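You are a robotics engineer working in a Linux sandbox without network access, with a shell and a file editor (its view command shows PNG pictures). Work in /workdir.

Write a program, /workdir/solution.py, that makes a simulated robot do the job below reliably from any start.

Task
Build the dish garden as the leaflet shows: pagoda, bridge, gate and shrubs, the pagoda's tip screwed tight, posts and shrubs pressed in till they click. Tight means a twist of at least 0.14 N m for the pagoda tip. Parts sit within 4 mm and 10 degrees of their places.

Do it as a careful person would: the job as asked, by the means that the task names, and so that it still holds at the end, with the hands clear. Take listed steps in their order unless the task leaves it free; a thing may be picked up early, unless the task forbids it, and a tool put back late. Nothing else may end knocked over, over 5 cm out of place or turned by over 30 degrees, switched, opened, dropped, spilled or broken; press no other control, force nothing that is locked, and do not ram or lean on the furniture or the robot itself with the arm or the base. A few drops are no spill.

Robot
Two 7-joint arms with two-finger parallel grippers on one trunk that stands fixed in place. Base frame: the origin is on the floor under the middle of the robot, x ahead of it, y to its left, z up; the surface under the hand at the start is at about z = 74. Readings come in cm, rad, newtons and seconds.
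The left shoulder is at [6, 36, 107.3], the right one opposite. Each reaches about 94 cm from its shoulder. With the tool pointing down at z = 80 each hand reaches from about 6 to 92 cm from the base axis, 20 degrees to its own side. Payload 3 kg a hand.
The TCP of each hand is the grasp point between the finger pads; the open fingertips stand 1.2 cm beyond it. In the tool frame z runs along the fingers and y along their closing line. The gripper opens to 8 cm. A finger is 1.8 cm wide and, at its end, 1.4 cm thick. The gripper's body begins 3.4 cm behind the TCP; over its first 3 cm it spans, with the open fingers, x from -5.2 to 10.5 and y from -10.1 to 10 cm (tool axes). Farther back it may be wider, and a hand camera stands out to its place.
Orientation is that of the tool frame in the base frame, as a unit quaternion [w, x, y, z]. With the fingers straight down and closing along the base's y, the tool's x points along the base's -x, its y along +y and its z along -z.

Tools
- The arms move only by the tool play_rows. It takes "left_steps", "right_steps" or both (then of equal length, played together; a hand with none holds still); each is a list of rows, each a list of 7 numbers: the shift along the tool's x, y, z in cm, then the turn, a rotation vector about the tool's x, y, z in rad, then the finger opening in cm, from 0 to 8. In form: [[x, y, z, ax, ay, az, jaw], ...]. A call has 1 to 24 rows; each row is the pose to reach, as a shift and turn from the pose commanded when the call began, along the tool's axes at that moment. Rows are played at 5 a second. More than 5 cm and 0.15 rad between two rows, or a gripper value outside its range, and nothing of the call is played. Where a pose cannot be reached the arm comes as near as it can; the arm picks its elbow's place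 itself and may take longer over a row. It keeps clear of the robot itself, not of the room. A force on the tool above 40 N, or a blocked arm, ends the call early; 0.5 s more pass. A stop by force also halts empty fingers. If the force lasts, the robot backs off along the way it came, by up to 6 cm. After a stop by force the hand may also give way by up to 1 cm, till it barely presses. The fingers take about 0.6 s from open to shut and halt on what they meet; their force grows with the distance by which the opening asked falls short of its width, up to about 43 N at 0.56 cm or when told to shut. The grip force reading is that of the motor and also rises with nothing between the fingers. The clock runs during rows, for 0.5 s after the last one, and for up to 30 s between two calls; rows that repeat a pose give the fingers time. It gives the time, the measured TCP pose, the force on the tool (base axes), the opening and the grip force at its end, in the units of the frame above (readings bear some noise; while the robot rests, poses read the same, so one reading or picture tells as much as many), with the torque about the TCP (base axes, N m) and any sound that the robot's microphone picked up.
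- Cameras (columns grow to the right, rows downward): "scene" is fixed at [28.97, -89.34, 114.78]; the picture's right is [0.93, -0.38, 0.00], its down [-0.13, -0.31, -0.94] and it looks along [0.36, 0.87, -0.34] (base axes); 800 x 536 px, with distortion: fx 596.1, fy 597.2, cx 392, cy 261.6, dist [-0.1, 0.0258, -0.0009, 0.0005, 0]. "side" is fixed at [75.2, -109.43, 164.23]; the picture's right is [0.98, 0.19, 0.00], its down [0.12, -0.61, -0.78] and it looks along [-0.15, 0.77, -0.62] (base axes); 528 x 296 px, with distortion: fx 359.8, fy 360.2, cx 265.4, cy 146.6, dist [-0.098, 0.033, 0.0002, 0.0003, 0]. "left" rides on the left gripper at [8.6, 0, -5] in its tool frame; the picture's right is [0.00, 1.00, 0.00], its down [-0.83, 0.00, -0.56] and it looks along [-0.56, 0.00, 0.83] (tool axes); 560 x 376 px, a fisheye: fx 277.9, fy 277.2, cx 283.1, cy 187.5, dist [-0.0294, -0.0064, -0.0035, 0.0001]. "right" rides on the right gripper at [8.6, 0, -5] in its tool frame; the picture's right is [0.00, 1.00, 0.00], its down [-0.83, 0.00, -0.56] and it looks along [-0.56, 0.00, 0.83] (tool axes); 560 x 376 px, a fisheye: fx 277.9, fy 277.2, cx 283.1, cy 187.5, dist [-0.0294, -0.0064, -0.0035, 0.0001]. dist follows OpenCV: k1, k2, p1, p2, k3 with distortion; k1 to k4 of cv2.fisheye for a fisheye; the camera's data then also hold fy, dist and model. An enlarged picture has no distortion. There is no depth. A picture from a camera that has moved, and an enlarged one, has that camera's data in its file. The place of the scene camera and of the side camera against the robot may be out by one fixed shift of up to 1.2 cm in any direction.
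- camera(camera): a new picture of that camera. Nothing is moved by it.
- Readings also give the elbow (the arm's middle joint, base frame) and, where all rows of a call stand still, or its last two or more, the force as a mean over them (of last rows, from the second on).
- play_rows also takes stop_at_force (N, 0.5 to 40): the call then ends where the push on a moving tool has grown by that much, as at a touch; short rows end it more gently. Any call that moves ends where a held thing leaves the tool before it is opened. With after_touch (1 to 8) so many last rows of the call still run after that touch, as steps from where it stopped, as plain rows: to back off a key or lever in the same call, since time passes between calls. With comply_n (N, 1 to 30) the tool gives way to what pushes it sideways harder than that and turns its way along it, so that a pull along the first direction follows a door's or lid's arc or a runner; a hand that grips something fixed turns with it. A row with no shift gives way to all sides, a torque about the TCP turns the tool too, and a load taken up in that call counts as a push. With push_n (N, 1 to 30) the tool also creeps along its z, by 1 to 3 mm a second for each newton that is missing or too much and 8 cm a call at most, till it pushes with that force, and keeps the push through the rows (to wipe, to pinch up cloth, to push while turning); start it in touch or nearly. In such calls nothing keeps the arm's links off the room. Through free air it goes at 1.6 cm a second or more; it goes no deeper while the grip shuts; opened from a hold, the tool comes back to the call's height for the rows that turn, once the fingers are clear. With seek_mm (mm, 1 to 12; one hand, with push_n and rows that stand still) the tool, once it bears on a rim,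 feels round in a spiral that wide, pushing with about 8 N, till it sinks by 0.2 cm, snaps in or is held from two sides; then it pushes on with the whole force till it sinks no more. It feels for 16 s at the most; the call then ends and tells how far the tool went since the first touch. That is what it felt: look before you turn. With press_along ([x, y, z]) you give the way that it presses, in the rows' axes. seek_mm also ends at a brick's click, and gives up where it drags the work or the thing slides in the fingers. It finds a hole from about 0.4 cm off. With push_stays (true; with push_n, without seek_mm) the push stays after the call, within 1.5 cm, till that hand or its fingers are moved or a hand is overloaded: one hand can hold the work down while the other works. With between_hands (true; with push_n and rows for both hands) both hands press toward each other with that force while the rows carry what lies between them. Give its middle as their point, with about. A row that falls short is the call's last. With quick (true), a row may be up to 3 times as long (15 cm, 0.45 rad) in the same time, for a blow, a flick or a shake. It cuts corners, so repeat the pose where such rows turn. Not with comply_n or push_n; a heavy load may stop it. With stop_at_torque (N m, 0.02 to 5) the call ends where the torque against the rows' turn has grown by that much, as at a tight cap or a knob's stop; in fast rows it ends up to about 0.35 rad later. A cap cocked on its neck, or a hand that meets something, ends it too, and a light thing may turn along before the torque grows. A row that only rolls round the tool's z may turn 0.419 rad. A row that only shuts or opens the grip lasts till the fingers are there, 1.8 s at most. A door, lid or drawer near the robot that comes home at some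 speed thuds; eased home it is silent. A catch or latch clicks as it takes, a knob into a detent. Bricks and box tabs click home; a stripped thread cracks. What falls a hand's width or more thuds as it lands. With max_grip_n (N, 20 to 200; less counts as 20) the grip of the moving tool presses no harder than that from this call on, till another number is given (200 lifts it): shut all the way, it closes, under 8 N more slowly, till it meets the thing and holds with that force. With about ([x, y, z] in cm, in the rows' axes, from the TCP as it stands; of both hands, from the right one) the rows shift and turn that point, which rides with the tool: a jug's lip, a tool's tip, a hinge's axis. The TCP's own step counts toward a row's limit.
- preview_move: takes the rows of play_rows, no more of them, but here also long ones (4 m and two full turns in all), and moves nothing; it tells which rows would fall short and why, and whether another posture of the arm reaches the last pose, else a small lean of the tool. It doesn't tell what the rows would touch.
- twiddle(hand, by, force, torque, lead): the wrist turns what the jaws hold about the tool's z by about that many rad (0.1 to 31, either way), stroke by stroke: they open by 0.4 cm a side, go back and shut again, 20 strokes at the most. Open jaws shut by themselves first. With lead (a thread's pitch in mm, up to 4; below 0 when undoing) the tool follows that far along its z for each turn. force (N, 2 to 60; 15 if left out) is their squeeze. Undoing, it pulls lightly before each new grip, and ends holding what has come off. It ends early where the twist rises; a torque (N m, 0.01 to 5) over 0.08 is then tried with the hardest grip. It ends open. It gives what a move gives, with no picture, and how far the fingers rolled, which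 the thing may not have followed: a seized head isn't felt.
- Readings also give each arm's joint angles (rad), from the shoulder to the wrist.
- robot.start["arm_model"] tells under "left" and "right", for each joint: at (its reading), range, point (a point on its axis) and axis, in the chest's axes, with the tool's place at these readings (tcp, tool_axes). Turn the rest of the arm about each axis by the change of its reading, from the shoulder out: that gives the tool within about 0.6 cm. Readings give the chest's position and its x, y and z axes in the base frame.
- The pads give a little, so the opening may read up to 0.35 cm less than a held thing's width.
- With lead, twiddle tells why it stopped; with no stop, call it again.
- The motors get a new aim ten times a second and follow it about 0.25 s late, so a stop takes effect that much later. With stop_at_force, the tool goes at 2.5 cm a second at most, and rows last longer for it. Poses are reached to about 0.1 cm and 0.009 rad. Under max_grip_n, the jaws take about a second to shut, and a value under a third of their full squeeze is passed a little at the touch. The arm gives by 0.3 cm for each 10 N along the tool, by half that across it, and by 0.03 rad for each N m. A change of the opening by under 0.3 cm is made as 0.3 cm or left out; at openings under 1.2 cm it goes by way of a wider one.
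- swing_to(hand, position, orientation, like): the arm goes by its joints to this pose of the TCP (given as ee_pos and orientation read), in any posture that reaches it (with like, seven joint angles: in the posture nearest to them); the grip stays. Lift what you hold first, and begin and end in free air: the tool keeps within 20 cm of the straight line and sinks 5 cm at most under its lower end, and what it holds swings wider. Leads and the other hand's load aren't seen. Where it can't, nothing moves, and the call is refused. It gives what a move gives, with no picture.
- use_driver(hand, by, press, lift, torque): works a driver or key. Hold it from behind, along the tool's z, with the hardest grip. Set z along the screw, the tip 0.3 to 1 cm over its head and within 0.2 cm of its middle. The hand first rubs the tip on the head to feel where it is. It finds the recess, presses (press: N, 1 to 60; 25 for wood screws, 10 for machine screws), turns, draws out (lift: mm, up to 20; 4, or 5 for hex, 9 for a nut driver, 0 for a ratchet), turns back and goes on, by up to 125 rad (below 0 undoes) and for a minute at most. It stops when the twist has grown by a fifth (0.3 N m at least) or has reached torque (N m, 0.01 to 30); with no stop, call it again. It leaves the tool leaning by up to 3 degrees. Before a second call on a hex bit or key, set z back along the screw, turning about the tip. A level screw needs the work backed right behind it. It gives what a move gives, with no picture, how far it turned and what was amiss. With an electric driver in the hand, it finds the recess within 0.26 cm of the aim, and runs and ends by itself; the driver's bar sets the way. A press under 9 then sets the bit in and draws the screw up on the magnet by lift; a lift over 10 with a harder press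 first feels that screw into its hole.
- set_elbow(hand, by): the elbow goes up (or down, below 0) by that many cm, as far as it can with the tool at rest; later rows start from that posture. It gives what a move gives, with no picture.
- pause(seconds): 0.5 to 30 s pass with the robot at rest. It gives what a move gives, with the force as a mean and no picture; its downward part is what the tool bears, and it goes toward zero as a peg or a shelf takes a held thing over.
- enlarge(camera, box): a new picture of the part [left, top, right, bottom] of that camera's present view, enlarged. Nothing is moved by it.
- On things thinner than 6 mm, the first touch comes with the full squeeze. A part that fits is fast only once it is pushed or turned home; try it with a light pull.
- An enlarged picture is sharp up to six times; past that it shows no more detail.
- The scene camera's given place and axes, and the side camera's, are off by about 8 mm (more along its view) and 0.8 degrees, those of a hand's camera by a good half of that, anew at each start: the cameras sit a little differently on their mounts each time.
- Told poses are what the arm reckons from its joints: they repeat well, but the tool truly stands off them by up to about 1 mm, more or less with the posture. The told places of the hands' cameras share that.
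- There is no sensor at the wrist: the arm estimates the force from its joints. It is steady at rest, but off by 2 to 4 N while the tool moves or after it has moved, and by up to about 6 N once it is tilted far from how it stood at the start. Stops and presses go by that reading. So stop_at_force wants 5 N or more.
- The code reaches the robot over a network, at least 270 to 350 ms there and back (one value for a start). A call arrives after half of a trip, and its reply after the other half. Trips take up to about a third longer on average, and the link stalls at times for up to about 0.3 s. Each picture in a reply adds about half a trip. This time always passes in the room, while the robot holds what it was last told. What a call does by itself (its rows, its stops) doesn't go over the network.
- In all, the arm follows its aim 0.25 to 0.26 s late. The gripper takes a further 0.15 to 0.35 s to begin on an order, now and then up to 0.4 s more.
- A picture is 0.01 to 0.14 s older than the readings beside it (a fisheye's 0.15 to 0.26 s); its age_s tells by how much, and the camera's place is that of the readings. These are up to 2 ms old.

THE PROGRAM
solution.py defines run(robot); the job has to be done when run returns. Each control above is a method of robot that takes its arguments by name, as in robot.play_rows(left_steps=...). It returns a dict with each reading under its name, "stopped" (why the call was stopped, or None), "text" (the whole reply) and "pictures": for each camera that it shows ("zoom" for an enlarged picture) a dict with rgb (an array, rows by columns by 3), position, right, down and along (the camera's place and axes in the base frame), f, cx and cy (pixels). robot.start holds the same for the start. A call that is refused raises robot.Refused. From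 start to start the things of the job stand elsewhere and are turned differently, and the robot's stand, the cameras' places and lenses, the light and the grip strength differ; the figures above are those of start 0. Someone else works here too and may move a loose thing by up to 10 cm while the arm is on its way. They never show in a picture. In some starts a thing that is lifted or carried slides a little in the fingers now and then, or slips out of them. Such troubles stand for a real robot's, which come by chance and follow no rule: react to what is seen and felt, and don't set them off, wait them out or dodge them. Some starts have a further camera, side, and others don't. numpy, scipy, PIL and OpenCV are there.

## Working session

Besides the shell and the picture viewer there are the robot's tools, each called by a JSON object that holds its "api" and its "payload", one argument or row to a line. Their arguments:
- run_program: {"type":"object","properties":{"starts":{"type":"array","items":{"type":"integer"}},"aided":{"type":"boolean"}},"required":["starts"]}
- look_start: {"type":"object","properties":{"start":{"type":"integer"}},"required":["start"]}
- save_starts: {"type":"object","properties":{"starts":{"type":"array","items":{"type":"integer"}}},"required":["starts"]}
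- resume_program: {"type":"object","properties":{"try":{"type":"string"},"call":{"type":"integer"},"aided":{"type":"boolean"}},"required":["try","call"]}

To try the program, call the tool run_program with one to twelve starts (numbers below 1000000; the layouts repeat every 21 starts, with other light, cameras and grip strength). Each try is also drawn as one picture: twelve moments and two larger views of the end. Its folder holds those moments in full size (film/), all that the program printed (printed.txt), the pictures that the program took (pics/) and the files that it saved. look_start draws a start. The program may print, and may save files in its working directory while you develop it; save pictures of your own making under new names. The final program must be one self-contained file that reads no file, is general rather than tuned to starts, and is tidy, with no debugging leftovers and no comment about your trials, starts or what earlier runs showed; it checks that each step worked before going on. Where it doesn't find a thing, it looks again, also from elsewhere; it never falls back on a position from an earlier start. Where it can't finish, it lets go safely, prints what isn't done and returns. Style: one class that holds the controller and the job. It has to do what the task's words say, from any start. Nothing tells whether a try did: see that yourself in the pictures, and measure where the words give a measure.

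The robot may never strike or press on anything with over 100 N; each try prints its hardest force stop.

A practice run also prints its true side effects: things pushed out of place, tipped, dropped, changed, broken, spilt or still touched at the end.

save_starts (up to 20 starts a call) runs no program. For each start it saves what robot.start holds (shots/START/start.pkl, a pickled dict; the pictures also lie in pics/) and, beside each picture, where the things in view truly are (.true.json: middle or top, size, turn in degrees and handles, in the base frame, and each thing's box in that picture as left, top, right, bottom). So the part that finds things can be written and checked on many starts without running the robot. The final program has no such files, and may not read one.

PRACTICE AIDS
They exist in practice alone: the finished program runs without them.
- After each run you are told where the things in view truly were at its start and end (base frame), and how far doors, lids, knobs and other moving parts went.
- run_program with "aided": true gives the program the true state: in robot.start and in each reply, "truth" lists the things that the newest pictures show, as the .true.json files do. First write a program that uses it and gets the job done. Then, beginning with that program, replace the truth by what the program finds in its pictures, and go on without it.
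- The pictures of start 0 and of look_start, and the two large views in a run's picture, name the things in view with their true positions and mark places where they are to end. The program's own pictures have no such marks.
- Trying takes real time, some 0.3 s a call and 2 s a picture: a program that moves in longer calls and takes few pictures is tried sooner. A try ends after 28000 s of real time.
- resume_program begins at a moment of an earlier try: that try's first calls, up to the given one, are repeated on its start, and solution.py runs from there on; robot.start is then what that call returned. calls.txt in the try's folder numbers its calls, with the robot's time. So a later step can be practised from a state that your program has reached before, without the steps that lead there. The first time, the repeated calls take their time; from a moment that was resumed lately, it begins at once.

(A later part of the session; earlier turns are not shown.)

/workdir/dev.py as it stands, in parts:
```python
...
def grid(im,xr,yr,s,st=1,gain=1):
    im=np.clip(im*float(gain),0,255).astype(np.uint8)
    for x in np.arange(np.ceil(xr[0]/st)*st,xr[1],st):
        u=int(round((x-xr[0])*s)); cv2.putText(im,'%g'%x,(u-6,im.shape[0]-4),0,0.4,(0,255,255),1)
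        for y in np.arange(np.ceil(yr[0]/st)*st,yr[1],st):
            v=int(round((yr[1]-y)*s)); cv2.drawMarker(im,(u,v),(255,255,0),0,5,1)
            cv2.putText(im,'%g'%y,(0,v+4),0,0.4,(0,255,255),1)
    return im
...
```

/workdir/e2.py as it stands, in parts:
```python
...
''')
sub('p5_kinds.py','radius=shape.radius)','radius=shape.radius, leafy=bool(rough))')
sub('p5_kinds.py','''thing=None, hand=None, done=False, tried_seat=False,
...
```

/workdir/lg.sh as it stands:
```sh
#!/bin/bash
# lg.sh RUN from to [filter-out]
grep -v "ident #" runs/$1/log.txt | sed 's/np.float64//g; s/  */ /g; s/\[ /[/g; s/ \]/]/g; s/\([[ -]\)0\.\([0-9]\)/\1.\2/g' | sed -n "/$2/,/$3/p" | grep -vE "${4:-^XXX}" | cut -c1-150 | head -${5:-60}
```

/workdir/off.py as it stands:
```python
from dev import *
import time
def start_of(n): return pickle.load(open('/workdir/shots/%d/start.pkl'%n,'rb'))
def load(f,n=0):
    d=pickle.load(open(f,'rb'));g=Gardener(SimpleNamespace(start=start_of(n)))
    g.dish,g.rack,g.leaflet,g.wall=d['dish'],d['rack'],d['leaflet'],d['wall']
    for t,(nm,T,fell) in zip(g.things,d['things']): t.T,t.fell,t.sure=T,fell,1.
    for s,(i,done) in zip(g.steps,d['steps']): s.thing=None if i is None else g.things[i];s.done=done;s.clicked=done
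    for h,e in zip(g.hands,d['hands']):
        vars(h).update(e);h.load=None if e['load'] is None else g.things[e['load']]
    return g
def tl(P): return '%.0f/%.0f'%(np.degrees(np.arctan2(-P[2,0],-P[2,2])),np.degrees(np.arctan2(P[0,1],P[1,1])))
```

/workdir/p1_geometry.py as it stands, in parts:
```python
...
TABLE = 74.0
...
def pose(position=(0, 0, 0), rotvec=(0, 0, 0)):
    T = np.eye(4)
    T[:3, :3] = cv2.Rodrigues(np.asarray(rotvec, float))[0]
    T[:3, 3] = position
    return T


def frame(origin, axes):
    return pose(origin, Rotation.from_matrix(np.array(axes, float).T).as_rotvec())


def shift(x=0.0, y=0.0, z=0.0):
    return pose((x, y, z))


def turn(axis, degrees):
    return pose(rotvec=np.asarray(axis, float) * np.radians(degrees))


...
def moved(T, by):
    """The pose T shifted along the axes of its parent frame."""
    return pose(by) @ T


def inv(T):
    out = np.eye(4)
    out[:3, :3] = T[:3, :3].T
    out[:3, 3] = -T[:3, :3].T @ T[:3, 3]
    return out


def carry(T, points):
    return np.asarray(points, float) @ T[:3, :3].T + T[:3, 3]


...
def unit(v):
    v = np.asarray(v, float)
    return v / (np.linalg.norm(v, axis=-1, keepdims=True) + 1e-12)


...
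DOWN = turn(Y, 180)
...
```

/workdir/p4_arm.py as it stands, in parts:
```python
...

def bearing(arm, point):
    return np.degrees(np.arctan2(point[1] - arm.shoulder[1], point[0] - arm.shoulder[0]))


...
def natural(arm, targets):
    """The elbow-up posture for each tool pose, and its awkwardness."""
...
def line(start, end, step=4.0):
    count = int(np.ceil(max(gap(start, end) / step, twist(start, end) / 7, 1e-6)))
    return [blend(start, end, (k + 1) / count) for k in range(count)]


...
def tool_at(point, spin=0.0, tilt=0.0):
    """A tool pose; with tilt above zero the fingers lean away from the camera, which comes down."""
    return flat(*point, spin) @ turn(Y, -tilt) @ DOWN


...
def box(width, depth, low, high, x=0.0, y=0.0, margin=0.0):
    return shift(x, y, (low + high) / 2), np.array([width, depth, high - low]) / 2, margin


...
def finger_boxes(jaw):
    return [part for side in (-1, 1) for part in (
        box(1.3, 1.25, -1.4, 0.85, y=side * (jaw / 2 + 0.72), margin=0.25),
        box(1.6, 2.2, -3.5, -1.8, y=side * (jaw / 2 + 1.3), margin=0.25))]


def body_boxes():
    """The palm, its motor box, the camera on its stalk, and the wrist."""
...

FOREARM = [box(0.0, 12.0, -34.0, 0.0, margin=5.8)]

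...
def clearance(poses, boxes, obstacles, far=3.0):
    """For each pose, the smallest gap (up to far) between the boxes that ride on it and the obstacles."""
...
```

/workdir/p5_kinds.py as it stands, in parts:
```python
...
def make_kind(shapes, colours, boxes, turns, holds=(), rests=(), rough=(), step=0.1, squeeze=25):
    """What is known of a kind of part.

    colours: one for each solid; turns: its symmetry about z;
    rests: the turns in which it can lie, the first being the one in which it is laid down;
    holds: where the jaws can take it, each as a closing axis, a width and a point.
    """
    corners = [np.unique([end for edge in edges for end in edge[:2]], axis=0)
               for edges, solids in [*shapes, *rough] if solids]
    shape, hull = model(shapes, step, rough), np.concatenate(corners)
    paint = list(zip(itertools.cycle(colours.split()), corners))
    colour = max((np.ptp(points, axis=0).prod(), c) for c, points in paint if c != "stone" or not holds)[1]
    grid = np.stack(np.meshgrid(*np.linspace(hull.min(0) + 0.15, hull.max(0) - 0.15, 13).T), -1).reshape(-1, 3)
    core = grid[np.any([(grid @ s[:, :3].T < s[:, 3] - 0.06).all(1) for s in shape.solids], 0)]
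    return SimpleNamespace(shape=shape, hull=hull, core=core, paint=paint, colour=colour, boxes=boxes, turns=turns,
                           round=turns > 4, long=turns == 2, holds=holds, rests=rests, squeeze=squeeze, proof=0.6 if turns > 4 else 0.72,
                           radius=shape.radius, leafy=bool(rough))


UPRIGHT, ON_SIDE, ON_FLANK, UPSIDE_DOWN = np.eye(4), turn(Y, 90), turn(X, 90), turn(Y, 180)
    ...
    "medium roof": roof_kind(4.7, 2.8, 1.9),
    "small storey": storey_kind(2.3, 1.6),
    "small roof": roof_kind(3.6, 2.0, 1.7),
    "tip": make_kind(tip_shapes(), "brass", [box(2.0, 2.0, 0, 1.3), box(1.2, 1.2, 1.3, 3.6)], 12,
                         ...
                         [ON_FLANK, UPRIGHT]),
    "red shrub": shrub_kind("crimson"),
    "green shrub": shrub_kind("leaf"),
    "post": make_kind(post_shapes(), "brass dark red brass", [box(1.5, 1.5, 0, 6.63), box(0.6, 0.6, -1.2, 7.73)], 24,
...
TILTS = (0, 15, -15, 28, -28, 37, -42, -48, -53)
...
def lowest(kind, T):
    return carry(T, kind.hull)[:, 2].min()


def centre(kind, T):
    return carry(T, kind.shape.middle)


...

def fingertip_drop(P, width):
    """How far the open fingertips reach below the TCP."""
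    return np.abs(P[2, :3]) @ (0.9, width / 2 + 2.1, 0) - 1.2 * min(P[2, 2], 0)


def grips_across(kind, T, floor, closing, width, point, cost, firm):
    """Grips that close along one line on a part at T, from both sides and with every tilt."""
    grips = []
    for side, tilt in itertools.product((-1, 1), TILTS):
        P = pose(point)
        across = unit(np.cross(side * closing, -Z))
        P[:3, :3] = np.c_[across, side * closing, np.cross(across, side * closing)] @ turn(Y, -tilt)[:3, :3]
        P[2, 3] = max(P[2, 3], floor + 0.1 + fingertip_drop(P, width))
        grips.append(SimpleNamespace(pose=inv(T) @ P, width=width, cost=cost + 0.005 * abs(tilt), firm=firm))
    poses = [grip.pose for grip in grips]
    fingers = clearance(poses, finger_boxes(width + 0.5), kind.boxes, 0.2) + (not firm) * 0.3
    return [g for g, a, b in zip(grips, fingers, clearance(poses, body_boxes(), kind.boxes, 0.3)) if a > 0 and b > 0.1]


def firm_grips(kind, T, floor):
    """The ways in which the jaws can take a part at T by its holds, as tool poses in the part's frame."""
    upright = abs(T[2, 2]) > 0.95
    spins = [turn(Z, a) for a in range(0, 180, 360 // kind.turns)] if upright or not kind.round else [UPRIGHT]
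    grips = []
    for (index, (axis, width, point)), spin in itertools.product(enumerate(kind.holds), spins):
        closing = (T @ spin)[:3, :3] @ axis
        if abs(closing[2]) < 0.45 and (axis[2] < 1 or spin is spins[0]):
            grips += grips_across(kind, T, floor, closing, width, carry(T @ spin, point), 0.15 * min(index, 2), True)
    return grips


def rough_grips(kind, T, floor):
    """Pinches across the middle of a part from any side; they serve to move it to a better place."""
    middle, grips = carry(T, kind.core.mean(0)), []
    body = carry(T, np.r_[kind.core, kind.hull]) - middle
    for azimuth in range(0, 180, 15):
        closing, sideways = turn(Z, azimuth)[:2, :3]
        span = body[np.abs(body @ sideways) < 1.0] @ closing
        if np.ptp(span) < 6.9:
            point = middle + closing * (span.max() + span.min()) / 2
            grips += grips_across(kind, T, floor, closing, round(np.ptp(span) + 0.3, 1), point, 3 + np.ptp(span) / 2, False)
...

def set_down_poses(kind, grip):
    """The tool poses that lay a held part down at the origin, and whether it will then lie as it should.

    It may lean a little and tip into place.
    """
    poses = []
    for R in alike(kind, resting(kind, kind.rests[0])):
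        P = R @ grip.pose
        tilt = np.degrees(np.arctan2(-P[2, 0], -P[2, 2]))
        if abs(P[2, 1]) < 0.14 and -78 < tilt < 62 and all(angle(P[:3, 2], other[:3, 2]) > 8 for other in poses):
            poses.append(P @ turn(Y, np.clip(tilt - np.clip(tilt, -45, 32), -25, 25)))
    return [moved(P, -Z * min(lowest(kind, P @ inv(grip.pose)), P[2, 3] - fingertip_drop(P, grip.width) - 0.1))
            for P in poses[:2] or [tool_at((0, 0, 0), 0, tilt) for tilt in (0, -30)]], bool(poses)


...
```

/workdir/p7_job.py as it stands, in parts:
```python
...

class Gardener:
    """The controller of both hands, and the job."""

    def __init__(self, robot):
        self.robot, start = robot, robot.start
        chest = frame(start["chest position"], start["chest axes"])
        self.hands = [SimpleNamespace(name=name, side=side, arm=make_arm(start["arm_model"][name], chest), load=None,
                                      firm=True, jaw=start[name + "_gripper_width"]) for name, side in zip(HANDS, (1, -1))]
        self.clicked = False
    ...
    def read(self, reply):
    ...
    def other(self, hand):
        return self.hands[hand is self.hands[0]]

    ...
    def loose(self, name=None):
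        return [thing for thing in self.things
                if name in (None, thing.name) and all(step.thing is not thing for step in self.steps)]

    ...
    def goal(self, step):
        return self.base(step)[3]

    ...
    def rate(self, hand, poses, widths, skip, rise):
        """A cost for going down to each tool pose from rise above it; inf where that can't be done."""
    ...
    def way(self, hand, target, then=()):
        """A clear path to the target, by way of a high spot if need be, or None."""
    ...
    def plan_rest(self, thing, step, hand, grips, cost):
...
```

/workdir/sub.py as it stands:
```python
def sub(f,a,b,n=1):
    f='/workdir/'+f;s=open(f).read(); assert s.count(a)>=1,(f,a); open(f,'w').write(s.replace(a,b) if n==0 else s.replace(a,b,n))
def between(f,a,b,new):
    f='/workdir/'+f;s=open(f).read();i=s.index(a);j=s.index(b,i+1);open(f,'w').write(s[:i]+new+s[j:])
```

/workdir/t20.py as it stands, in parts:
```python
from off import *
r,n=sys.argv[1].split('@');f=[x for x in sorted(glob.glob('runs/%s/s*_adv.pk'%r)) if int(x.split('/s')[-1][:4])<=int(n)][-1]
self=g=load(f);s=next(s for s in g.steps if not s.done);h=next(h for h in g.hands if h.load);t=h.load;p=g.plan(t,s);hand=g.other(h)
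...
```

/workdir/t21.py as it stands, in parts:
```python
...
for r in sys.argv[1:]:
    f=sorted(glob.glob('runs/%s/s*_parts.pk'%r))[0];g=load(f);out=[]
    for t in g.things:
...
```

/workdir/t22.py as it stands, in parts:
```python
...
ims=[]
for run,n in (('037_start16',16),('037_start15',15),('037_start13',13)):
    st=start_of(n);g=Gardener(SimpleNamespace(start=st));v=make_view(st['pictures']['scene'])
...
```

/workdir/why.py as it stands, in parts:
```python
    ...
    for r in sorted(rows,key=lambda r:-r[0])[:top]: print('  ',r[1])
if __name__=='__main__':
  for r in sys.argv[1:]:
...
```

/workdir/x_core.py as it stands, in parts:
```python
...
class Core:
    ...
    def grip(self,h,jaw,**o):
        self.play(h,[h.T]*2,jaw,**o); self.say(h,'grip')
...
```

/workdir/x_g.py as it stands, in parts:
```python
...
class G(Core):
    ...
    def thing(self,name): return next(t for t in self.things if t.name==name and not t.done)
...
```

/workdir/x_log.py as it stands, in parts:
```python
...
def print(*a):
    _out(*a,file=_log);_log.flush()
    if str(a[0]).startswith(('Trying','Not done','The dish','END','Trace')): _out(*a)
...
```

View /workdir/v/a.png

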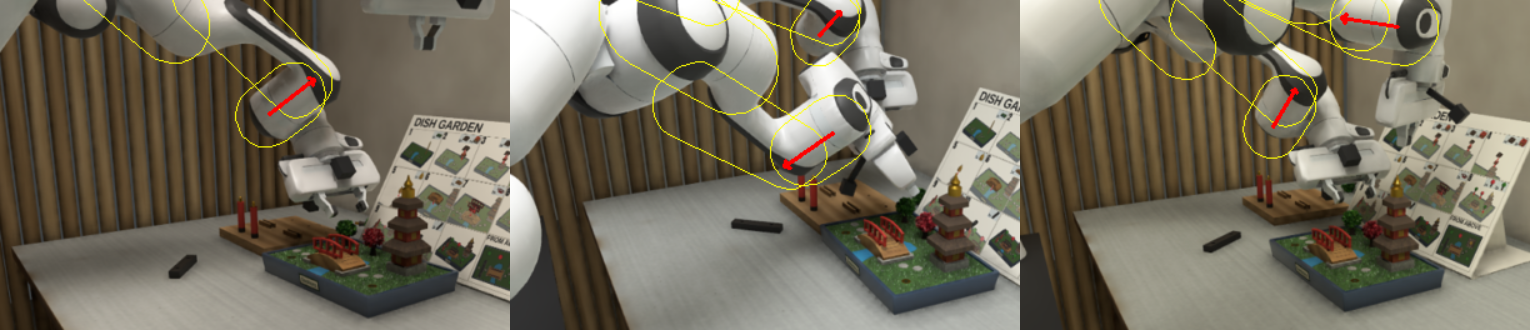

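```bash
cd /workdir && python3 - <<'E'
from sub import *
sub('p4_arm.py','FOREARM = [box(0.0, 12.0, -34.0, 0.0, margin=5.8)]','FOREARM = [box(0.0, 8.0, -34.0, 0.0, y=3.7, margin=5.5)]')
E
cat > t23.py <<'E'
from off import *
def last(r): return sorted(glob.glob('runs/%s/s*_adv.pk'%r))[-1]
def first(r): return sorted(glob.glob('runs/%s/s*_parts.pk'%r))[0]
def upto(g,name,k=0):
    "state in which all steps before the k-th step of this name are done"
    S=[s for s in g.steps if s.name==name][k]
    for s in g.steps[:g.steps.index(S)]:
        if not s.thing:
            s.thing=min(g.loose(s.name),key=lambda t:t.T[0,3] if t.T is not None else 999);s.thing.T=g.goal(s);s.done=True
    for h in g.hands: h.load=None
    return S,max([t for t in g.loose(name) if t.T is not None],key=lambda t:t.T[0,3])
CASES=[('035_start4','red shrub',0),('035_start4','green shrub',1),('036_start8','green shrub',1),('036_start10','red shrub',0),('036_start10','green shrub',1),('036_start12','red shrub',0),('037_start13','green shrub',1),('037_start15','green shrub',0),('037_start15','green shrub',1),('037_start16','green shrub',1),('035_start3','plinth',0),('035_start3','green shrub',1),('035_start7','small storey',0),('035_start11','railing',0),('037_start18','lintel',0),('036_start0','small roof',0)]
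def case(r,name,k):
    g=load(last(r) if name in('lintel','small roof') else first(r));s,t=upto(g,name,k)
    if r=='037_start15' and k==1:
        t=min(g.loose(name)+[g.steps[11].thing],key=lambda t:abs(t.T[1,3]-20))
        g=load(last(r));s,t=upto(g,name,k)
    return g,s,t
if __name__=='__main__':
  for c in CASES:
    g,s,t=case(*c);kind=t.kind;T=t.T;h=g.hands[int(T[1,3]<0)];N=30000;u=np.random.default_rng(0).uniform
    mid=carry(T,kind.core.mean(0));E=np.c_[u(-180,180,N),u(-25,25,N),u(-58,20,N)]
    R=Rotation.from_euler('ZXY',E*[1,1,-1]*np.array([1,1,1]),degrees=True).as_matrix()@DOWN[:3,:3]
    body=carry(T,np.r_[kind.core,kind.hull])-mid
    off=np.c_[u(-.5,.5,N),u(-1.5,1.5,N),u(-.8,0,N)];P=np.tile(np.eye(4),(N,1,1));P[:,:3,:3]=R;P[:,:3,3]=mid+np.einsum('nij,nj->ni',R,off)
    w=np.ptp(body@R[:,:,1].T,axis=0)+2*abs(off[:,1]);w=np.ceil(w*2)/2
    drop=np.abs(R[:,2,0])*.9+np.abs(R[:,2,1])*(w/2+1.7)-1.2*np.minimum(R[:,2,2],0)
    k=np.flatnonzero((np.linalg.norm(P[:,:3,3]-21*R[:,:,2]-h.arm.shoulder,axis=1)<76)&(w<7.1)&(P[:,2,3]+.4-drop>TABLE));P[:,2,3]=np.maximum(P[:,2,3],TABLE+.1+drop)
    t0=time.time();cost=np.concatenate([g.rate(h,P[j],w[j],t,5) for j in np.array_split(k,max(1,len(k)//800))]) if len(k) else np.array([]);o=k[np.argsort(cost)[:3]]
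    print(c[0][4:],c[1],mid[:2],'tested',len(k),'feasible',np.isfinite(cost).sum(),'<4:',(cost<4).sum(),'%.0fs'%(time.time()-t0),*['[%.1f az%.0f lean%.0f tilt%.0f y%.1f z%.1f w%.1f]'%(cc,*E[j],*off[j,1:],w[j]) for j,cc in zip(o,np.sort(cost)) if np.isfinite(cc)][:2],flush=True)
E
python3 t23.py
```

```text
start4 red shrub [94.078 28.11 ] tested 161 feasible 0 <4: 0 0sTraceback (most recent call last):
  File "/workdir/t23.py", line 21, in <module>
    g,s,t=case(*c);kind=t.kind;T=t.T;h=g.hands[int(T[1,3]<0)];N=30000;u=np.random.default_rng(0).uniform
          ~~~~^^^^
  File "/workdir/t23.py", line 14, in case
    g=load(last(r) if name in('lintel','small roof') else first(r));s,t=upto(g,name,k)
                                                                        ~~~~^^^^^^^^^^
  File "/workdir/t23.py", line 7, in upto
    for s in g.steps[:g.steps.index(S)]:
                      ~~~~~~~~~~~~~^^^
ValueError: The truth value of an array with more than one element is ambiguous. Use a.any() or a.all()
```

```bash
cd /workdir && sed -i 's/g.steps\[:g.steps.index(S)\]/g.steps[:[s is S for s in g.steps].index(True)]/; s/E=np.c_\[u(-180,180,N),u(-25,25,N),u(-58,20,N)\]/E=np.c_[u(-100,100,N),u(-25,25,N),u(-62,0 if c[1]!="small storey" else 40,N)]/' t23.py && python3 t23.py
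```

```text
start4 red shrub [94.078 28.11 ] tested 0 feasible 0 <4: 0 0s
start4 green shrub [93.295 42.246] tested 0 feasible 0 <4: 0 0s
start8 green shrub [94.462 41.874] tested 0 feasible 0 <4: 0 0s
start10 red shrub [91.046 22.91 ] tested 0 feasible 0 <4: 0 0s
start10 green shrub [94.804 43.287] tested 0 feasible 0 <4: 0 0s
start12 red shrub [91.284 18.621] tested 0 feasible 0 <4: 0 0s
start13 green shrub [94.042 44.717] tested 0 feasible 0 <4: 0 0s
start15 green shrub [93.31  31.626] tested 0 feasible 0 <4: 0 0s
start15 green shrub [92.049 17.131] tested 0 feasible 0 <4: 0 0s
start16 green shrub [95.33  32.685] tested 0 feasible 0 <4: 0 0s
start3 plinth [ 91.596 -28.574] tested 0 feasible 0 <4: 0 0s
start3 green shrub [93.52  35.775] tested 0 feasible 0 <4: 0 0s
start7 small storey [ 81.367 -13.689] tested 572 feasible 3 <4: 0 0s [5.5 az-40 lean7 tilt7 y-0.5 z-0.6 w4.5] [5.8 az53 lean-4 tilt28 y-0.3 z-0.8 w4.5]
start11 railing [87.95  33.473] tested 385 feasible 1 <4: 0 0s [5.1 az92 lean-23 tilt-26 y-0.6 z-0.8 w3.5]
start18 lintel [97.682 26.7  ] tested 0 feasible 0 <4: 0 0s
start0 small roof [ 94.766 -31.223] tested 0 feasible 0 <4: 0 0s
```

```bash
cd /workdir && sed -i 's/E=np.c_\[u(-100,100,N),u(-25,25,N),u(-62,0 if c\[1\]!="small storey" else 40,N)\]/E=np.c_[u(-180,180,N),u(-25,25,N),u(-62,45,N)]/; s/N=30000/N=90000/' t23.py && python3 t23.py
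```

```text
start4 red shrub [94.078 28.11 ] tested 536 feasible 1 <4: 0 0s [9.0 az-29 lean4 tilt44 y-0.3 z-0.6 w7.0]
start4 green shrub [93.295 42.246] tested 2511 feasible 219 <4: 186 1s [0.4 az-180 lean-1 tilt-36 y0.2 z-0.8 w4.5] [0.4 az-171 lean8 tilt-35 y1.0 z-0.7 w6.0]
start8 green shrub [94.462 41.874] tested 562 feasible 37 <4: 29 0s [1.0 az-179 lean-3 tilt-42 y-0.2 z-0.6 w6.5] [1.2 az177 lean-12 tilt-39 y0.2 z-0.8 w6.5]
start10 red shrub [91.046 22.91 ] tested 1335 feasible 161 <4: 125 0s [0.3 az-179 lean10 tilt-31 y0.3 z-0.7 w7.0] [0.5 az179 lean4 tilt-33 y-0.3 z-0.6 w7.0]
start10 green shrub [94.804 43.287] tested 333 feasible 22 <4: 20 0s [1.2 az-166 lean13 tilt-42 y-0.4 z-0.8 w7.0] [1.4 az-171 lean10 tilt-43 y-0.3 z-0.8 w7.0]
start12 red shrub [91.284 18.621] tested 1090 feasible 17 <4: 6 0s [1.4 az-57 lean20 tilt31 y-0.7 z-0.8 w5.5] [2.1 az172 lean18 tilt-37 y0.3 z-0.7 w6.5]
start13 green shrub [94.042 44.717] tested 1523 feasible 24 <4: 8 1s [1.9 az-158 lean21 tilt-37 y-0.0 z-0.8 w4.0] [2.7 az-176 lean7 tilt-43 y-1.3 z-0.2 w7.0]
start15 green shrub [93.31  31.626] tested 914 feasible 74 <4: 48 0s [0.4 az-179 lean5 tilt-37 y-0.4 z-0.7 w7.0] [0.7 az-170 lean9 tilt-34 y0.1 z-0.6 w6.5]
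start15 green shrub [92.049 17.131] tested 581 feasible 1 <4: 0 0s [5.0 az161 lean2 tilt-39 y-0.3 z-0.7 w7.0]
start16 green shrub [95.33  32.685] tested 412 feasible 0 <4: 0 0s
start3 plinth [ 91.596 -28.574] tested 433 feasible 8 <4: 4 0s [1.1 az-127 lean11 tilt-50 y-0.0 z-0.6 w6.0] [1.7 az26 lean-1 tilt39 y0.1 z-0.5 w7.0]
start3 green shrub [93.52  35.775] tested 2441 feasible 0 <4: 0 0s
start7 small storey [ 81.367 -13.689] tested 2194 feasible 4 <4: 1 0s [0.8 az138 lean-8 tilt-8 y-0.3 z-0.6 w4.5] [6.4 az53 lean-6 tilt28 y-0.9 z-0.8 w5.5]
start11 railing [87.95  33.473] tested 4703 feasible 5 <4: 4 1s [2.1 az-99 lean24 tilt18 y0.5 z-0.8 w4.0] [2.9 az92 lean-23 tilt-27 y-0.9 z-0.7 w4.0]
start18 lintel [97.682 26.7  ] tested 0 feasible 0 <4: 0 0s
start0 small roof [ 94.766 -31.223] tested 156 feasible 0 <4: 0 0s
```

```bash
cd /workdir && mkdir -p old/c8 && cp p[0-9]_*.py x_log.py old/c8/ && cat sub.py && grep -n "def altered" -A3 p3_vision.py && cat > e3.py <<'E'
from sub import *
sub('p4_arm.py','FOREARM = [box(0.0, 8.0, -34.0, 0.0, y=3.7, margin=5.5)]',
'''FOREARM = [box(0.0, 7.0, 0.0, 0.0, y=3.5, margin=5.4), box(0.0, 4.0, -21.0, 0.0, y=6.0, margin=5.0),
           box(0.0, 0.0, -34.0, -21.0, margin=5.8)]''')
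sub('p4_arm.py','''def bearing(arm, point):''','''def within_reach(arm, poses):
    """A quick test for many tool poses: whether the wrist comes near enough to the shoulder."""
    to_wrist = poses[:, :3, 3] - 21.0 * poses[:, :3, 2] - arm.shoulder
    along = (to_wrist * poses[:, :3, 2]).sum(1)
    return np.hypot(along, np.linalg.norm(np.cross(to_wrist, poses[:, :3, 2]), axis=1) - 8.8) < 71.85


def bearing(arm, point):''')
between('p5_kinds.py','def fingertip_drop(P, width):','def set_down_poses(kind, grip):','''def fingertip_drop(P, width):
    """How far the open fingertips reach below the TCP."""
    return 0.9 * np.abs(P[..., 2, 0]) + (width / 2 + 2.1) * np.abs(P[..., 2, 1]) - 1.2 * np.minimum(P[..., 2, 2], 0)


def make_grip(pose, width, cost=0.0, firm=True):
    """A tool pose in a part's frame. A firm grip serves to seat the part; lean is how it tips as the jaws shut."""
    return SimpleNamespace(pose=pose, width=width, cost=cost, firm=firm, lean=UPRIGHT)


def grips_across(kind, T, floor, closing, width, point, cost):
    """Grips that close along one line on a part at T, from both sides and with every tilt."""
    grips = []
    for side, tilt in itertools.product((-1, 1), TILTS):
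        P = pose(point)
        across = unit(np.cross(side * closing, -Z))
        P[:3, :3] = np.c_[across, side * closing, np.cross(across, side * closing)] @ turn(Y, -tilt)[:3, :3]
        P[2, 3] = max(P[2, 3], floor + 0.1 + fingertip_drop(P, width))
        grips.append(make_grip(inv(T) @ P, width, cost + 0.005 * abs(tilt)))
    poses = [grip.pose for grip in grips]
    fingers = clearance(poses, finger_boxes(width + 0.5), kind.boxes, 0.2)
    return [g for g, a, b in zip(grips, fingers, clearance(poses, body_boxes(), kind.boxes, 0.3)) if a > 0 and b > 0.1]


def firm_grips(kind, T, floor):
    """The ways in which the jaws can take a part at T by its holds."""
    upright = abs(T[2, 2]) > 0.95
    spins = [turn(Z, a) for a in range(0, 180, 360 // kind.turns)] if upright or not kind.round else [UPRIGHT]
    grips = []
    for (index, (axis, width, point)), spin in itertools.product(enumerate(kind.holds), spins):
        closing = (T @ spin)[:3, :3] @ axis
        if abs(closing[2]) < 0.45 and (axis[2] < 1 or spin is spins[0]):
            grips += grips_across(kind, T, floor, closing, width, carry(T @ spin, point), 0.15 * min(index, 2))
    return grips


def pinch(kind, T, P):
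    """The opening that a pinch at P needs, and how poor it is: off the middle, aslant or apt to squeeze the part out."""
    x, y, z = carry(inv(P) @ T, kind.core).T
    padded, swept = y[(np.abs(x) < 0.75) & (np.abs(z) < 0.9)], y[(np.abs(x) < 1.3) & (z < 1.6)]
    if len(padded) < 20 or np.ptp(swept) - np.ptp(padded) > 0.45:
        return np.inf, np.inf
    return (np.ceil(4 * np.abs(swept).max() + 0.8) / 2,
            4 * (np.ptp(swept) - np.ptp(padded)) + 4 * abs(P[2, 1]) + np.linalg.norm([x.mean(), y.mean(), z.mean()]))


def rough_grips(kind, T, floor, arm):
    """Pinches of every slant, even with the fingertips alone; they serve to move a part to a better place."""
    chance, count = np.random.default_rng(0), 200000
    turns = Rotation.from_euler("ZXY", chance.triangular((-1, -0.5, -1), (0, 0, 0.2), (1, 0.5, 1.2), (count, 3)) * [20, 1, 1])
    poses = np.tile(np.eye(4), (count, 1, 1))
    poses[:, :3, :3] = turns.as_matrix() @ DOWN[:3, :3]
    spots = carry(T, chance.choice(kind.core, count) * 0.7 + kind.core.mean(0) * 0.3)
    poses[:, :3, 3] = spots - poses[:, :3, 2] * chance.uniform(0, 1, (count, 1))
    poses[:, 2, 3] = np.maximum(poses[:, 2, 3], floor + 0.1 + fingertip_drop(poses, 4.5))
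    grips = []
    for P in poses[within_reach(arm, poses)][:8000]:
        width, flaw = pinch(kind, T, P)
        if width <= 7 and P[2, 3] > floor + fingertip_drop(P, width):
            grips.append(make_grip(inv(T) @ P, width, 3 + width / 3 + flaw, False))
    return sorted(grips, key=lambda grip: grip.cost)[:1000]


''')
sub('p5_kinds.py','''    grid = np.stack(np.meshgrid(*np.linspace(hull.min(0) + 0.15, hull.max(0) - 0.15, 13).T), -1).reshape(-1, 3)
''','''    grid = np.stack(np.meshgrid(*np.linspace(hull.min(0) + 0.15, hull.max(0) - 0.15, 13).T), -1).reshape(-1, 3)
''')
E
grep -n "\.core" p*.py
```

```text
def sub(f,a,b,n=1):
    f='/workdir/'+f;s=open(f).read(); assert s.count(a)>=1,(f,a); open(f,'w').write(s.replace(a,b) if n==0 else s.replace(a,b,n))
def between(f,a,b,new):
    f='/workdir/'+f;s=open(f).read();i=s.index(a);j=s.index(b,i+1);open(f,'w').write(s[:i]+new+s[j:])
6:def altered(view, **changes):
7-    return SimpleNamespace(**{**vars(view), **changes})
8-
9-
p5_kinds.py:165:    middle, grips = carry(T, kind.core.mean(0)), []
p5_kinds.py:166:    body = carry(T, np.r_[kind.core, kind.hull]) - middle
p6_finder.py:107:    points, masks = carry(T, kind.core), colour_masks(view.smooth, view.white)
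```

```bash
cd /workdir && python3 - <<'E'
s=open('e3.py').read()
i=s.index('def make_grip');j=s.index('def grips_across')
s=s[:i]+'''def make_grip(pose, width, cost=0.0, firm=True, approach=None):
    """The tool's pose in a part's frame before and after the jaws shut. Only a firm grip serves to seat the part."""
    return SimpleNamespace(approach=pose if approach is None else approach, pose=pose, width=width, cost=cost, firm=firm)


'''+s[j:]
i=s.index('def pinch(');j=s.index("''')\nsub('p5_kinds.py','''    grid")
s=s[:i]+'''def leaning_grips(grips):
    """The grips with the tool leaning across a long part, which tips over to it: they reach a little farther."""
    return [make_grip(g.pose, g.width, g.cost + 3, approach=turn(X, a) @ g.pose) for g in grips for a in (7, -7)]


def rough_grips(kind, T, floor, arm, chance, count=100000):
    """Pinches of every slant, even with the fingertips alone; they serve to move a part to a better place."""
    slants = np.c_[chance.uniform(-np.pi, np.pi, count), chance.triangular(-0.5, 0, 0.5, count),
                   chance.uniform(-0.8, 1.05, count)]
    poses = np.tile(np.eye(4), (count, 1, 1))
    poses[:, :3, :3] = Rotation.from_euler("ZXY", slants).as_matrix() @ DOWN[:3, :3]
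    spots = kind.core.mean(0) + (chance.choice(kind.core, count) - kind.core.mean(0)) * chance.random((count, 1))
    poses[:, :3, 3] = carry(T, spots) - poses[:, :3, 2] * chance.random((count, 1))
    poses[:, 2, 3] = np.maximum(poses[:, 2, 3], floor + 0.1 + fingertip_drop(poses, 5.0))
    grips = []
    for P in inv(T) @ poses[within_reach(arm, poses)][:4000]:
        x, y, z = points = carry(inv(P), kind.core).T
        padded, swept = y[(np.abs(x) < 0.75) & (np.abs(z) < 0.9)], y[(np.abs(x) < 1.3) & (z < 1.6)]
        if len(padded) > 20 and z.min() > -3.2 and np.abs(swept).max() < 3.3:
            wedge, width = np.ptp(swept) - np.ptp(padded), np.ceil(4 * np.abs(swept).max() + 0.8) / 2
            cost = 3 + width / 3 + 4 * wedge + 4 * abs(T[2] @ P[:, 1]) + np.linalg.norm(points.mean(1))
            if wedge < 0.45:
                grips.append(make_grip(P @ shift(y=(padded.min() + padded.max()) / 2), width, cost, False, P))
    return grips


'''+"''')\n"+'''
sub('p5_kinds.py',"""    grid = np.stack(np.meshgrid(*np.linspace(hull.min(0) + 0.15, hull.max(0) - 0.15, 13).T), -1).reshape(-1, 3)
    core = grid[np.any([(grid @ s[:, :3].T < s[:, 3] - 0.06).all(1) for s in shape.solids], 0)]""",
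"""    cloud = np.random.default_rng(0).uniform(hull.min(0), hull.max(0), (4000, 3))
    core = cloud[np.any([(cloud @ s[:, :3].T < s[:, 3] - 0.08).all(1) for s in shape.solids], 0)]""")
sub('p5_kinds.py','if abs(P[2, 1]) < 0.14 and','if abs(P[2, 1]) < (0.14 if grip.firm else 0.5) and')
sub('p7_job.py','self.surveyed, self.searched, self.shunned = False, False, []','self.surveyed, self.searched, self.shunned = False, False, []\\n        self.chance = np.random.default_rng(0)')
between('p7_job.py','    def starts(self, thing):','    # ----------------------------------------------------------------------------- handling',\'\'\'    def usable(self, hand, thing, grips):
        """The hand, those of the grips that it can take on the part, and their costs."""
        cost = self.rate(hand, [thing.T @ g.approach for g in grips], [g.width for g in grips], thing, 5) if grips else []
        index = np.flatnonzero(np.isfinite(cost))
        return hand, [grips[k] for k in index], np.array([cost[k] + grips[k].cost for k in index])

    def starts(self, thing):
        """The hand that holds a part, or those that can take it firmly, each with its grips and their costs."""
        for hand in self.hands:
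            if hand.load is thing:
                return [(hand, [make_grip(inv(hand.grasp), hand.width, firm=hand.firm)], np.zeros(1))]
        kind = thing.kind
        grips = firm_grips(kind, thing.T, lowest(kind, thing.T)) if thing.sure > 0.5 or not kind.leafy else []
        grips += leaning_grips(grips) if kind.long else []
        return [start for start in (self.usable(hand, thing, grips) for hand in self.hands) if start[1]]

    def rough_starts(self, thing):
        """Like starts, with rough grips; the search goes on till there are some good ones."""
        starts = []
        for hand in self.hands * 6:
            if sum((cost < 9).sum() for _, _, cost in starts) < 8:
                grips = rough_grips(thing.kind, thing.T, lowest(thing.kind, thing.T), hand.arm, self.chance)
                starts.append(self.usable(hand, thing, grips))
        return starts

    def plan(self, thing, step):
        """The best way on with a part: how to hold it, and whether to seat it, lay it down or hand it over next."""
        starts, plans = self.starts(thing), [SimpleNamespace(cost=np.inf)]
        for planner, least in ((self.plan_seat, 0), (self.plan_rest, 2.5), (self.plan_hand_over, 6)):
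            if cheapest(plans).cost > least:
                plans += [plan for start in starts for plan in planner(thing, step, *start)]
        if cheapest(plans).cost > 9 and not any(hand.load for hand in self.hands):
            plans += [plan for start in self.rough_starts(thing) if start[1] for plan in self.plan_rest(thing, step, *start)]
        return cheapest(plans)

\'\'\')
sub('p7_job.py','''+"'''"+'''class Gardener:'''+"'''"+''','''+"'''"+'''def cheapest(plans):
    return min(plans, key=lambda plan: plan.cost)


class Gardener:'''+"'''"+''')
sub('p7_job.py','min(plans, key=lambda plan: plan.cost).T','cheapest(plans).T')
sub('p7_job.py','kind, planned = thing.kind, thing.T @ grip.pose','kind, planned = thing.kind, thing.T @ grip.approach')
sub('p7_job.py','planned @ inv(grip.pose)) @ grip.pose','planned @ inv(grip.approach)) @ grip.approach')
sub('p7_job.py','hand.load, hand.firm, hand.grasp = thing, grip.firm, inv(hand.T) @ thing.T','hand.load, hand.firm, hand.grasp = thing, grip.firm, inv(hand.T) @ thing.T @ grip.approach @ inv(grip.pose)')
sub('p7_job.py','moved(thing.T @ plan.grip.pose, Z * z)','moved(thing.T @ plan.grip.approach, Z * z)')
'''
open('e3.py','w').write(s)
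E
python3 e3.py && cat > t24.py <<'E'
from t23 import *
for c in (CASES if len(sys.argv)<2 else [CASES[int(i)] for i in sys.argv[1:]]):
    g,s,t=case(*c);t0=time.time();p=g.plan(t,s)
    if np.isfinite(p.cost):
        A=t.T@p.grip.approach;d='%s w%.1f gc%.1f %s %s lean%.0f %s %s'%(p.hand.name,p.grip.width,p.grip.cost,'firm' if p.grip.firm else 'ROUGH',tl(A),np.degrees(np.arcsin(A[2,1])),(inv(p.grip.approach)@np.r_[t.kind.core.mean(0),1])[:3].round(1),p.then)
        path=g.way(p.hand,moved(A,Z*5),line(moved(A,Z*5),A)) is not None
    else: d=path=''
    print(c[0][4:],c[1],centre(t.kind,t.T)[:2].round(1),'cost %.1f'%p.cost,d,'path',path,'%.0fs'%(time.time()-t0),flush=True)
E
python3 t24.py
```

```text
start4 red shrub [94.4 29.2] cost 11.4 left w5.0 gc6.7 ROUGH -40/-134 lean-16 [-0.6  0.3  0.5] rest path True 7s
start4 green shrub [94.4 42.3] cost 2.5 left w4.0 gc0.2 firm -42/178 lean0 [0.1 0.  0.1] seat path True 3s
start8 green shrub [95.  40.9] cost 9.4 left w4.0 gc5.1 ROUGH -39/-174 lean1 [ 0.7 -0.   0.3] rest path True 5s
start10 red shrub [91.3 24. ] cost 10.9 left w7.0 gc5.7 ROUGH -29/-168 lean0 [0.1 0.3 0.1] rest path True 4s
start10 green shrub [94.8 42.2] cost 10.2 left w6.5 gc6.2 ROUGH -42/178 lean1 [-0.3 -0.7  0.6] rest path True 5s
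start12 red shrub [91.4 17.5] cost 9.4 left w4.0 gc5.3 ROUGH 25/42 lean6 [-0.4 -0.1  0.3] rest path True 4s
start13 green shrub [95.  45.3] cost 9.8 left w4.0 gc5.8 ROUGH 30/1 lean1 [-0.6  0.1  0.9] rest path True 5s
start15 green shrub [93.  32.7] cost 9.5 left w6.5 gc6.0 ROUGH -30/-177 lean1 [0.4 0.3 0.3] rest path True 4s
start15 green shrub [92.3 18.2] cost 10.9 left w6.5 gc7.1 ROUGH 32/26 lean-3 [-0.2 -0.5  1.2] rest path False 7s
start16 green shrub [94.8 33.7] cost 12.8 left w5.0 gc8.1 ROUGH -41/-136 lean-9 [ 0.7 -0.6  1.3] rest path True 13s
start3 plinth [ 91.6 -28.6] cost 10.5 right w7.0 gc6.5 ROUGH 31/-26 lean2 [0.  0.1 0.5] rest path True 4s
start3 green shrub [92.4 35.6] cost 8.2 left w4.0 gc4.8 ROUGH -29/174 lean4 [ 0.1 -0.   0.1] rest path True 5s
start7 small storey [ 81.4 -13.7] cost 10.7 right w4.0 gc6.4 ROUGH 20/-52 lean-5 [-0.3  0.3  1.3] rest path True 17s
start11 railing [87.9 33.5] cost 4.6 left w0.5 gc3.4 firm 15/91 lean7 [-1.3  0.2  2. ] seat path True 1s
start18 lintel [97.7 26.7] cost inf  path  2s
start0 small roof [ 94.8 -31.2] cost inf  path  6s
```

```bash
cd /workdir && python3 - <<'E'
from sub import *
between('p5_kinds.py','def rough_grips(kind','def set_down_poses','''def chance_poses(kind, T, chance, count=100000):
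    """Tool poses of every slant whose fingers, or just their tips, are round a part at T."""
    slants = np.c_[chance.uniform(-np.pi, np.pi, count), chance.triangular(-0.5, 0, 0.5, count),
                   chance.uniform(-0.8, 1.05, count)]
    poses = np.tile(np.eye(4), (count, 1, 1))
    poses[:, :3, :3] = Rotation.from_euler("ZXY", slants).as_matrix() @ DOWN[:3, :3]
    spots = kind.core.mean(0) + (chance.choice(kind.core, count) - kind.core.mean(0)) * chance.random((count, 1))
    poses[:, :3, 3] = carry(T, spots) - poses[:, :3, 2] * chance.random((count, 1))
    return poses


def rough_grips(kind, T, arm, poses):
    """Those of the tool poses that can pinch a part at T, as grips; they serve to move it to a better place."""
    poses[:, 2, 3] = np.maximum(poses[:, 2, 3], lowest(kind, T) + 0.1 + fingertip_drop(poses, 5.0))
    grips = []
    for P in inv(T) @ poses[within_reach(arm, poses)][:4000]:
        x, y, z = points = carry(inv(P), kind.core).T
        padded, swept = y[(np.abs(x) < 0.75) & (np.abs(z) < 0.9)], y[(np.abs(x) < 1.3) & (z < 1.6)]
        if len(padded) > 20 and z.min() > -3.2 and np.abs(swept).max() < 3.3:
            wedge, width = np.ptp(swept) - np.ptp(padded), np.ceil(4 * np.abs(swept).max() + 0.8) / 2
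            cost = 3 + width / 3 + 4 * wedge + 4 * abs(T[2] @ P[:, 1]) + np.linalg.norm(points.mean(1))
            if wedge < 0.45:
                grips.append(make_grip(P @ shift(y=(padded.min() + padded.max()) / 2), width, cost, False, P))
    return grips


''')
between('p7_job.py','    def rough_starts(self, thing):','    def plan(self, thing, step):','''    def rough_start(self, hand, thing):
        """A start with rough grips: they are drawn by chance, and the best ones are varied to find better."""
        grips, cost = [], []
        for count in range(9):
            if grips and count > 1:
                poses = np.array([thing.T @ grips[k].approach @ pose(*self.chance.normal(size=(2, 3)) * [[0.25], [0.06]])
                                  for k in self.chance.choice(np.argsort(cost)[:12], 300)])
            else:
                poses = chance_poses(thing.kind, thing.T, self.chance)
            _, more, costs = self.usable(hand, thing, rough_grips(thing.kind, thing.T, hand.arm, poses))
            grips, cost = grips + more, np.r_[cost, costs]
        return hand, grips, cost

''')
sub('p7_job.py','''            plans += [plan for start in self.rough_starts(thing) if start[1] for plan in self.plan_rest(thing, step, *start)]''','''            starts = [self.rough_start(hand, thing) for hand in self.hands]
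            plans += [plan for start in starts if start[1] for plan in self.plan_rest(thing, step, *start)]''')
sub('t24.py',"path=g.way(","o=g.other(p.hand);o.T=tool_at((42,o.side*40,110));o.joints=natural(o.arm,[o.T])[0][0];path=g.way(")
E
python3 t24.py 0 2 4 5 6 8 9 10 12 14 15; ./lg.sh 037_start18 1 9999 | grep -n -A14 "lintel plan" | head -40 | cut -c1-170
```

```text
start4 red shrub [94.4 29.2] cost 10.4 left w4.5 gc6.1 ROUGH -42/-133 lean-12 [-0.6 -0.3  0.4] rest path True 7s
start8 green shrub [95.  40.9] cost 8.6 left w4.0 gc5.2 ROUGH -33/-177 lean-0 [0.7 0.2 0.4] rest path True 8s
start10 green shrub [94.8 42.2] cost 9.7 left w6.5 gc5.8 ROUGH -39/180 lean-1 [ 0.3 -0.5  0.3] rest path True 8s
start12 red shrub [91.4 17.5] cost 9.0 left w4.0 gc5.2 ROUGH 30/34 lean0 [-0.4 -0.   0.7] rest path True 7s
start13 green shrub [95.  45.3] cost 9.4 left w4.0 gc5.2 ROUGH 32/-6 lean-1 [-0.3  0.1  0.8] rest path True 9s
start15 green shrub [92.3 18.2] cost 10.2 left w6.5 gc6.6 ROUGH 32/25 lean-1 [-0.4 -0.5  1.3] rest path True 7s
start16 green shrub [94.8 33.7] cost 12.1 left w5.5 gc7.3 ROUGH -43/-136 lean-11 [ 0.  -0.8  1. ] rest path True 7s
start3 plinth [ 91.6 -28.6] cost 9.7 right w5.5 gc6.0 ROUGH -42/123 lean3 [-0.3  0.   0.3] rest path True 7s
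start7 small storey [ 81.4 -13.7] cost 9.5 right w4.0 gc5.7 ROUGH 22/-49 lean0 [-0.5 -0.2  1.2] rest path True 8s
start18 lintel [97.7 26.7] cost inf  path  3s
start0 small roof [ 94.8 -31.2] cost inf  path  9s
```

```bash
cd /workdir && cat lg.sh tx.sh; grep -n -A16 "lintel plan" runs/037_start18/log.txt | head -24 | cut -c1-170; echo; grep -v "^    reg\|^      #.*stop" runs/037_start14/log.txt | head
```

```text
#!/bin/bash
# lg.sh RUN from to [filter-out]
grep -v "ident #" runs/$1/log.txt | sed 's/np.float64//g; s/  */ /g; s/\[ /[/g; s/ \]/]/g; s/\([[ -]\)0\.\([0-9]\)/\1.\2/g' | sed -n "/$2/,/$3/p" | grep -vE "${4:-^XXX}" | cut -c1-150 | head -${5:-60}
#!/bin/bash
# tx.sh RUN from to hand : one line per call
awk -v a=$2 -v b=$3 -v h=$4 '/^#/{n=substr($1,2)+0;p=(n>=a&&n<=b); if(p) printf "\n%s",$0; next} p&&($1==h"_ee_pos:"||$1==h"_force:"||$1==h"_gripper_width:"){ $1="";printf "%s",$0} p&&/stopped|heard/{printf " | %s",substr($0,1,70)}' runs/$1/text.txt | sed 's/play_rows//; s/stop_at_force/saf/' | cut -c1-190; echo
282:== #514 t1208 lintel plan 7.63 left w2.6 28/45 rest 28/-148 [47.    6.   75.58] ROUGH 2.4s
283-    confirm #517 lintel 0.99 d [-0.19  0.26 -0.  ] 0.1
284-    TRUTH #521 gate lintel [92.6 30.8 74.7] -163.0 0
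285-    LOSE #521 lintel [89.43 32.12 74.7 ]
286-Trying again: the lintel was not caught.
287-    TRUTH #522 gate lintel [96.9 29.3 74.7] -162.0 0
288-    ident #573 lintel 0.47 [97.68 26.7  74.7 ] tilt 0
289-  find_parts #575 [('lintel', np.float64(0.47))]
290:== #575 t1307 lintel plan inf 0.1s
291-Trying again: the lintel can't be reached.
292:== #575 t1307 lintel plan inf 0.1s
293-Trying again: the lintel can't be reached.
294:== #575 t1307 lintel plan inf 0.1s
295-Trying again: the lintel can't be reached.
296:== #575 t1307 lintel plan inf 0.1s
297-Trying again: the lintel can't be reached.
298-Trace debug abort at lintel
299-END t 1307.1 calls 575 real 1434

    withdraw left 1
Trying again: the dish does not show clearly.
    withdraw left 1
Trying again: the dish does not show clearly.
    withdraw left 1
Trying again: the dish does not show clearly.
    withdraw left 1
Trying again: the dish does not show clearly.
    withdraw left 1
    UNWIND right [ 52.23 -20.98 103.28] [-0.63 -0.39  0.93  2.5   0.59  0.7  -0.65]
```

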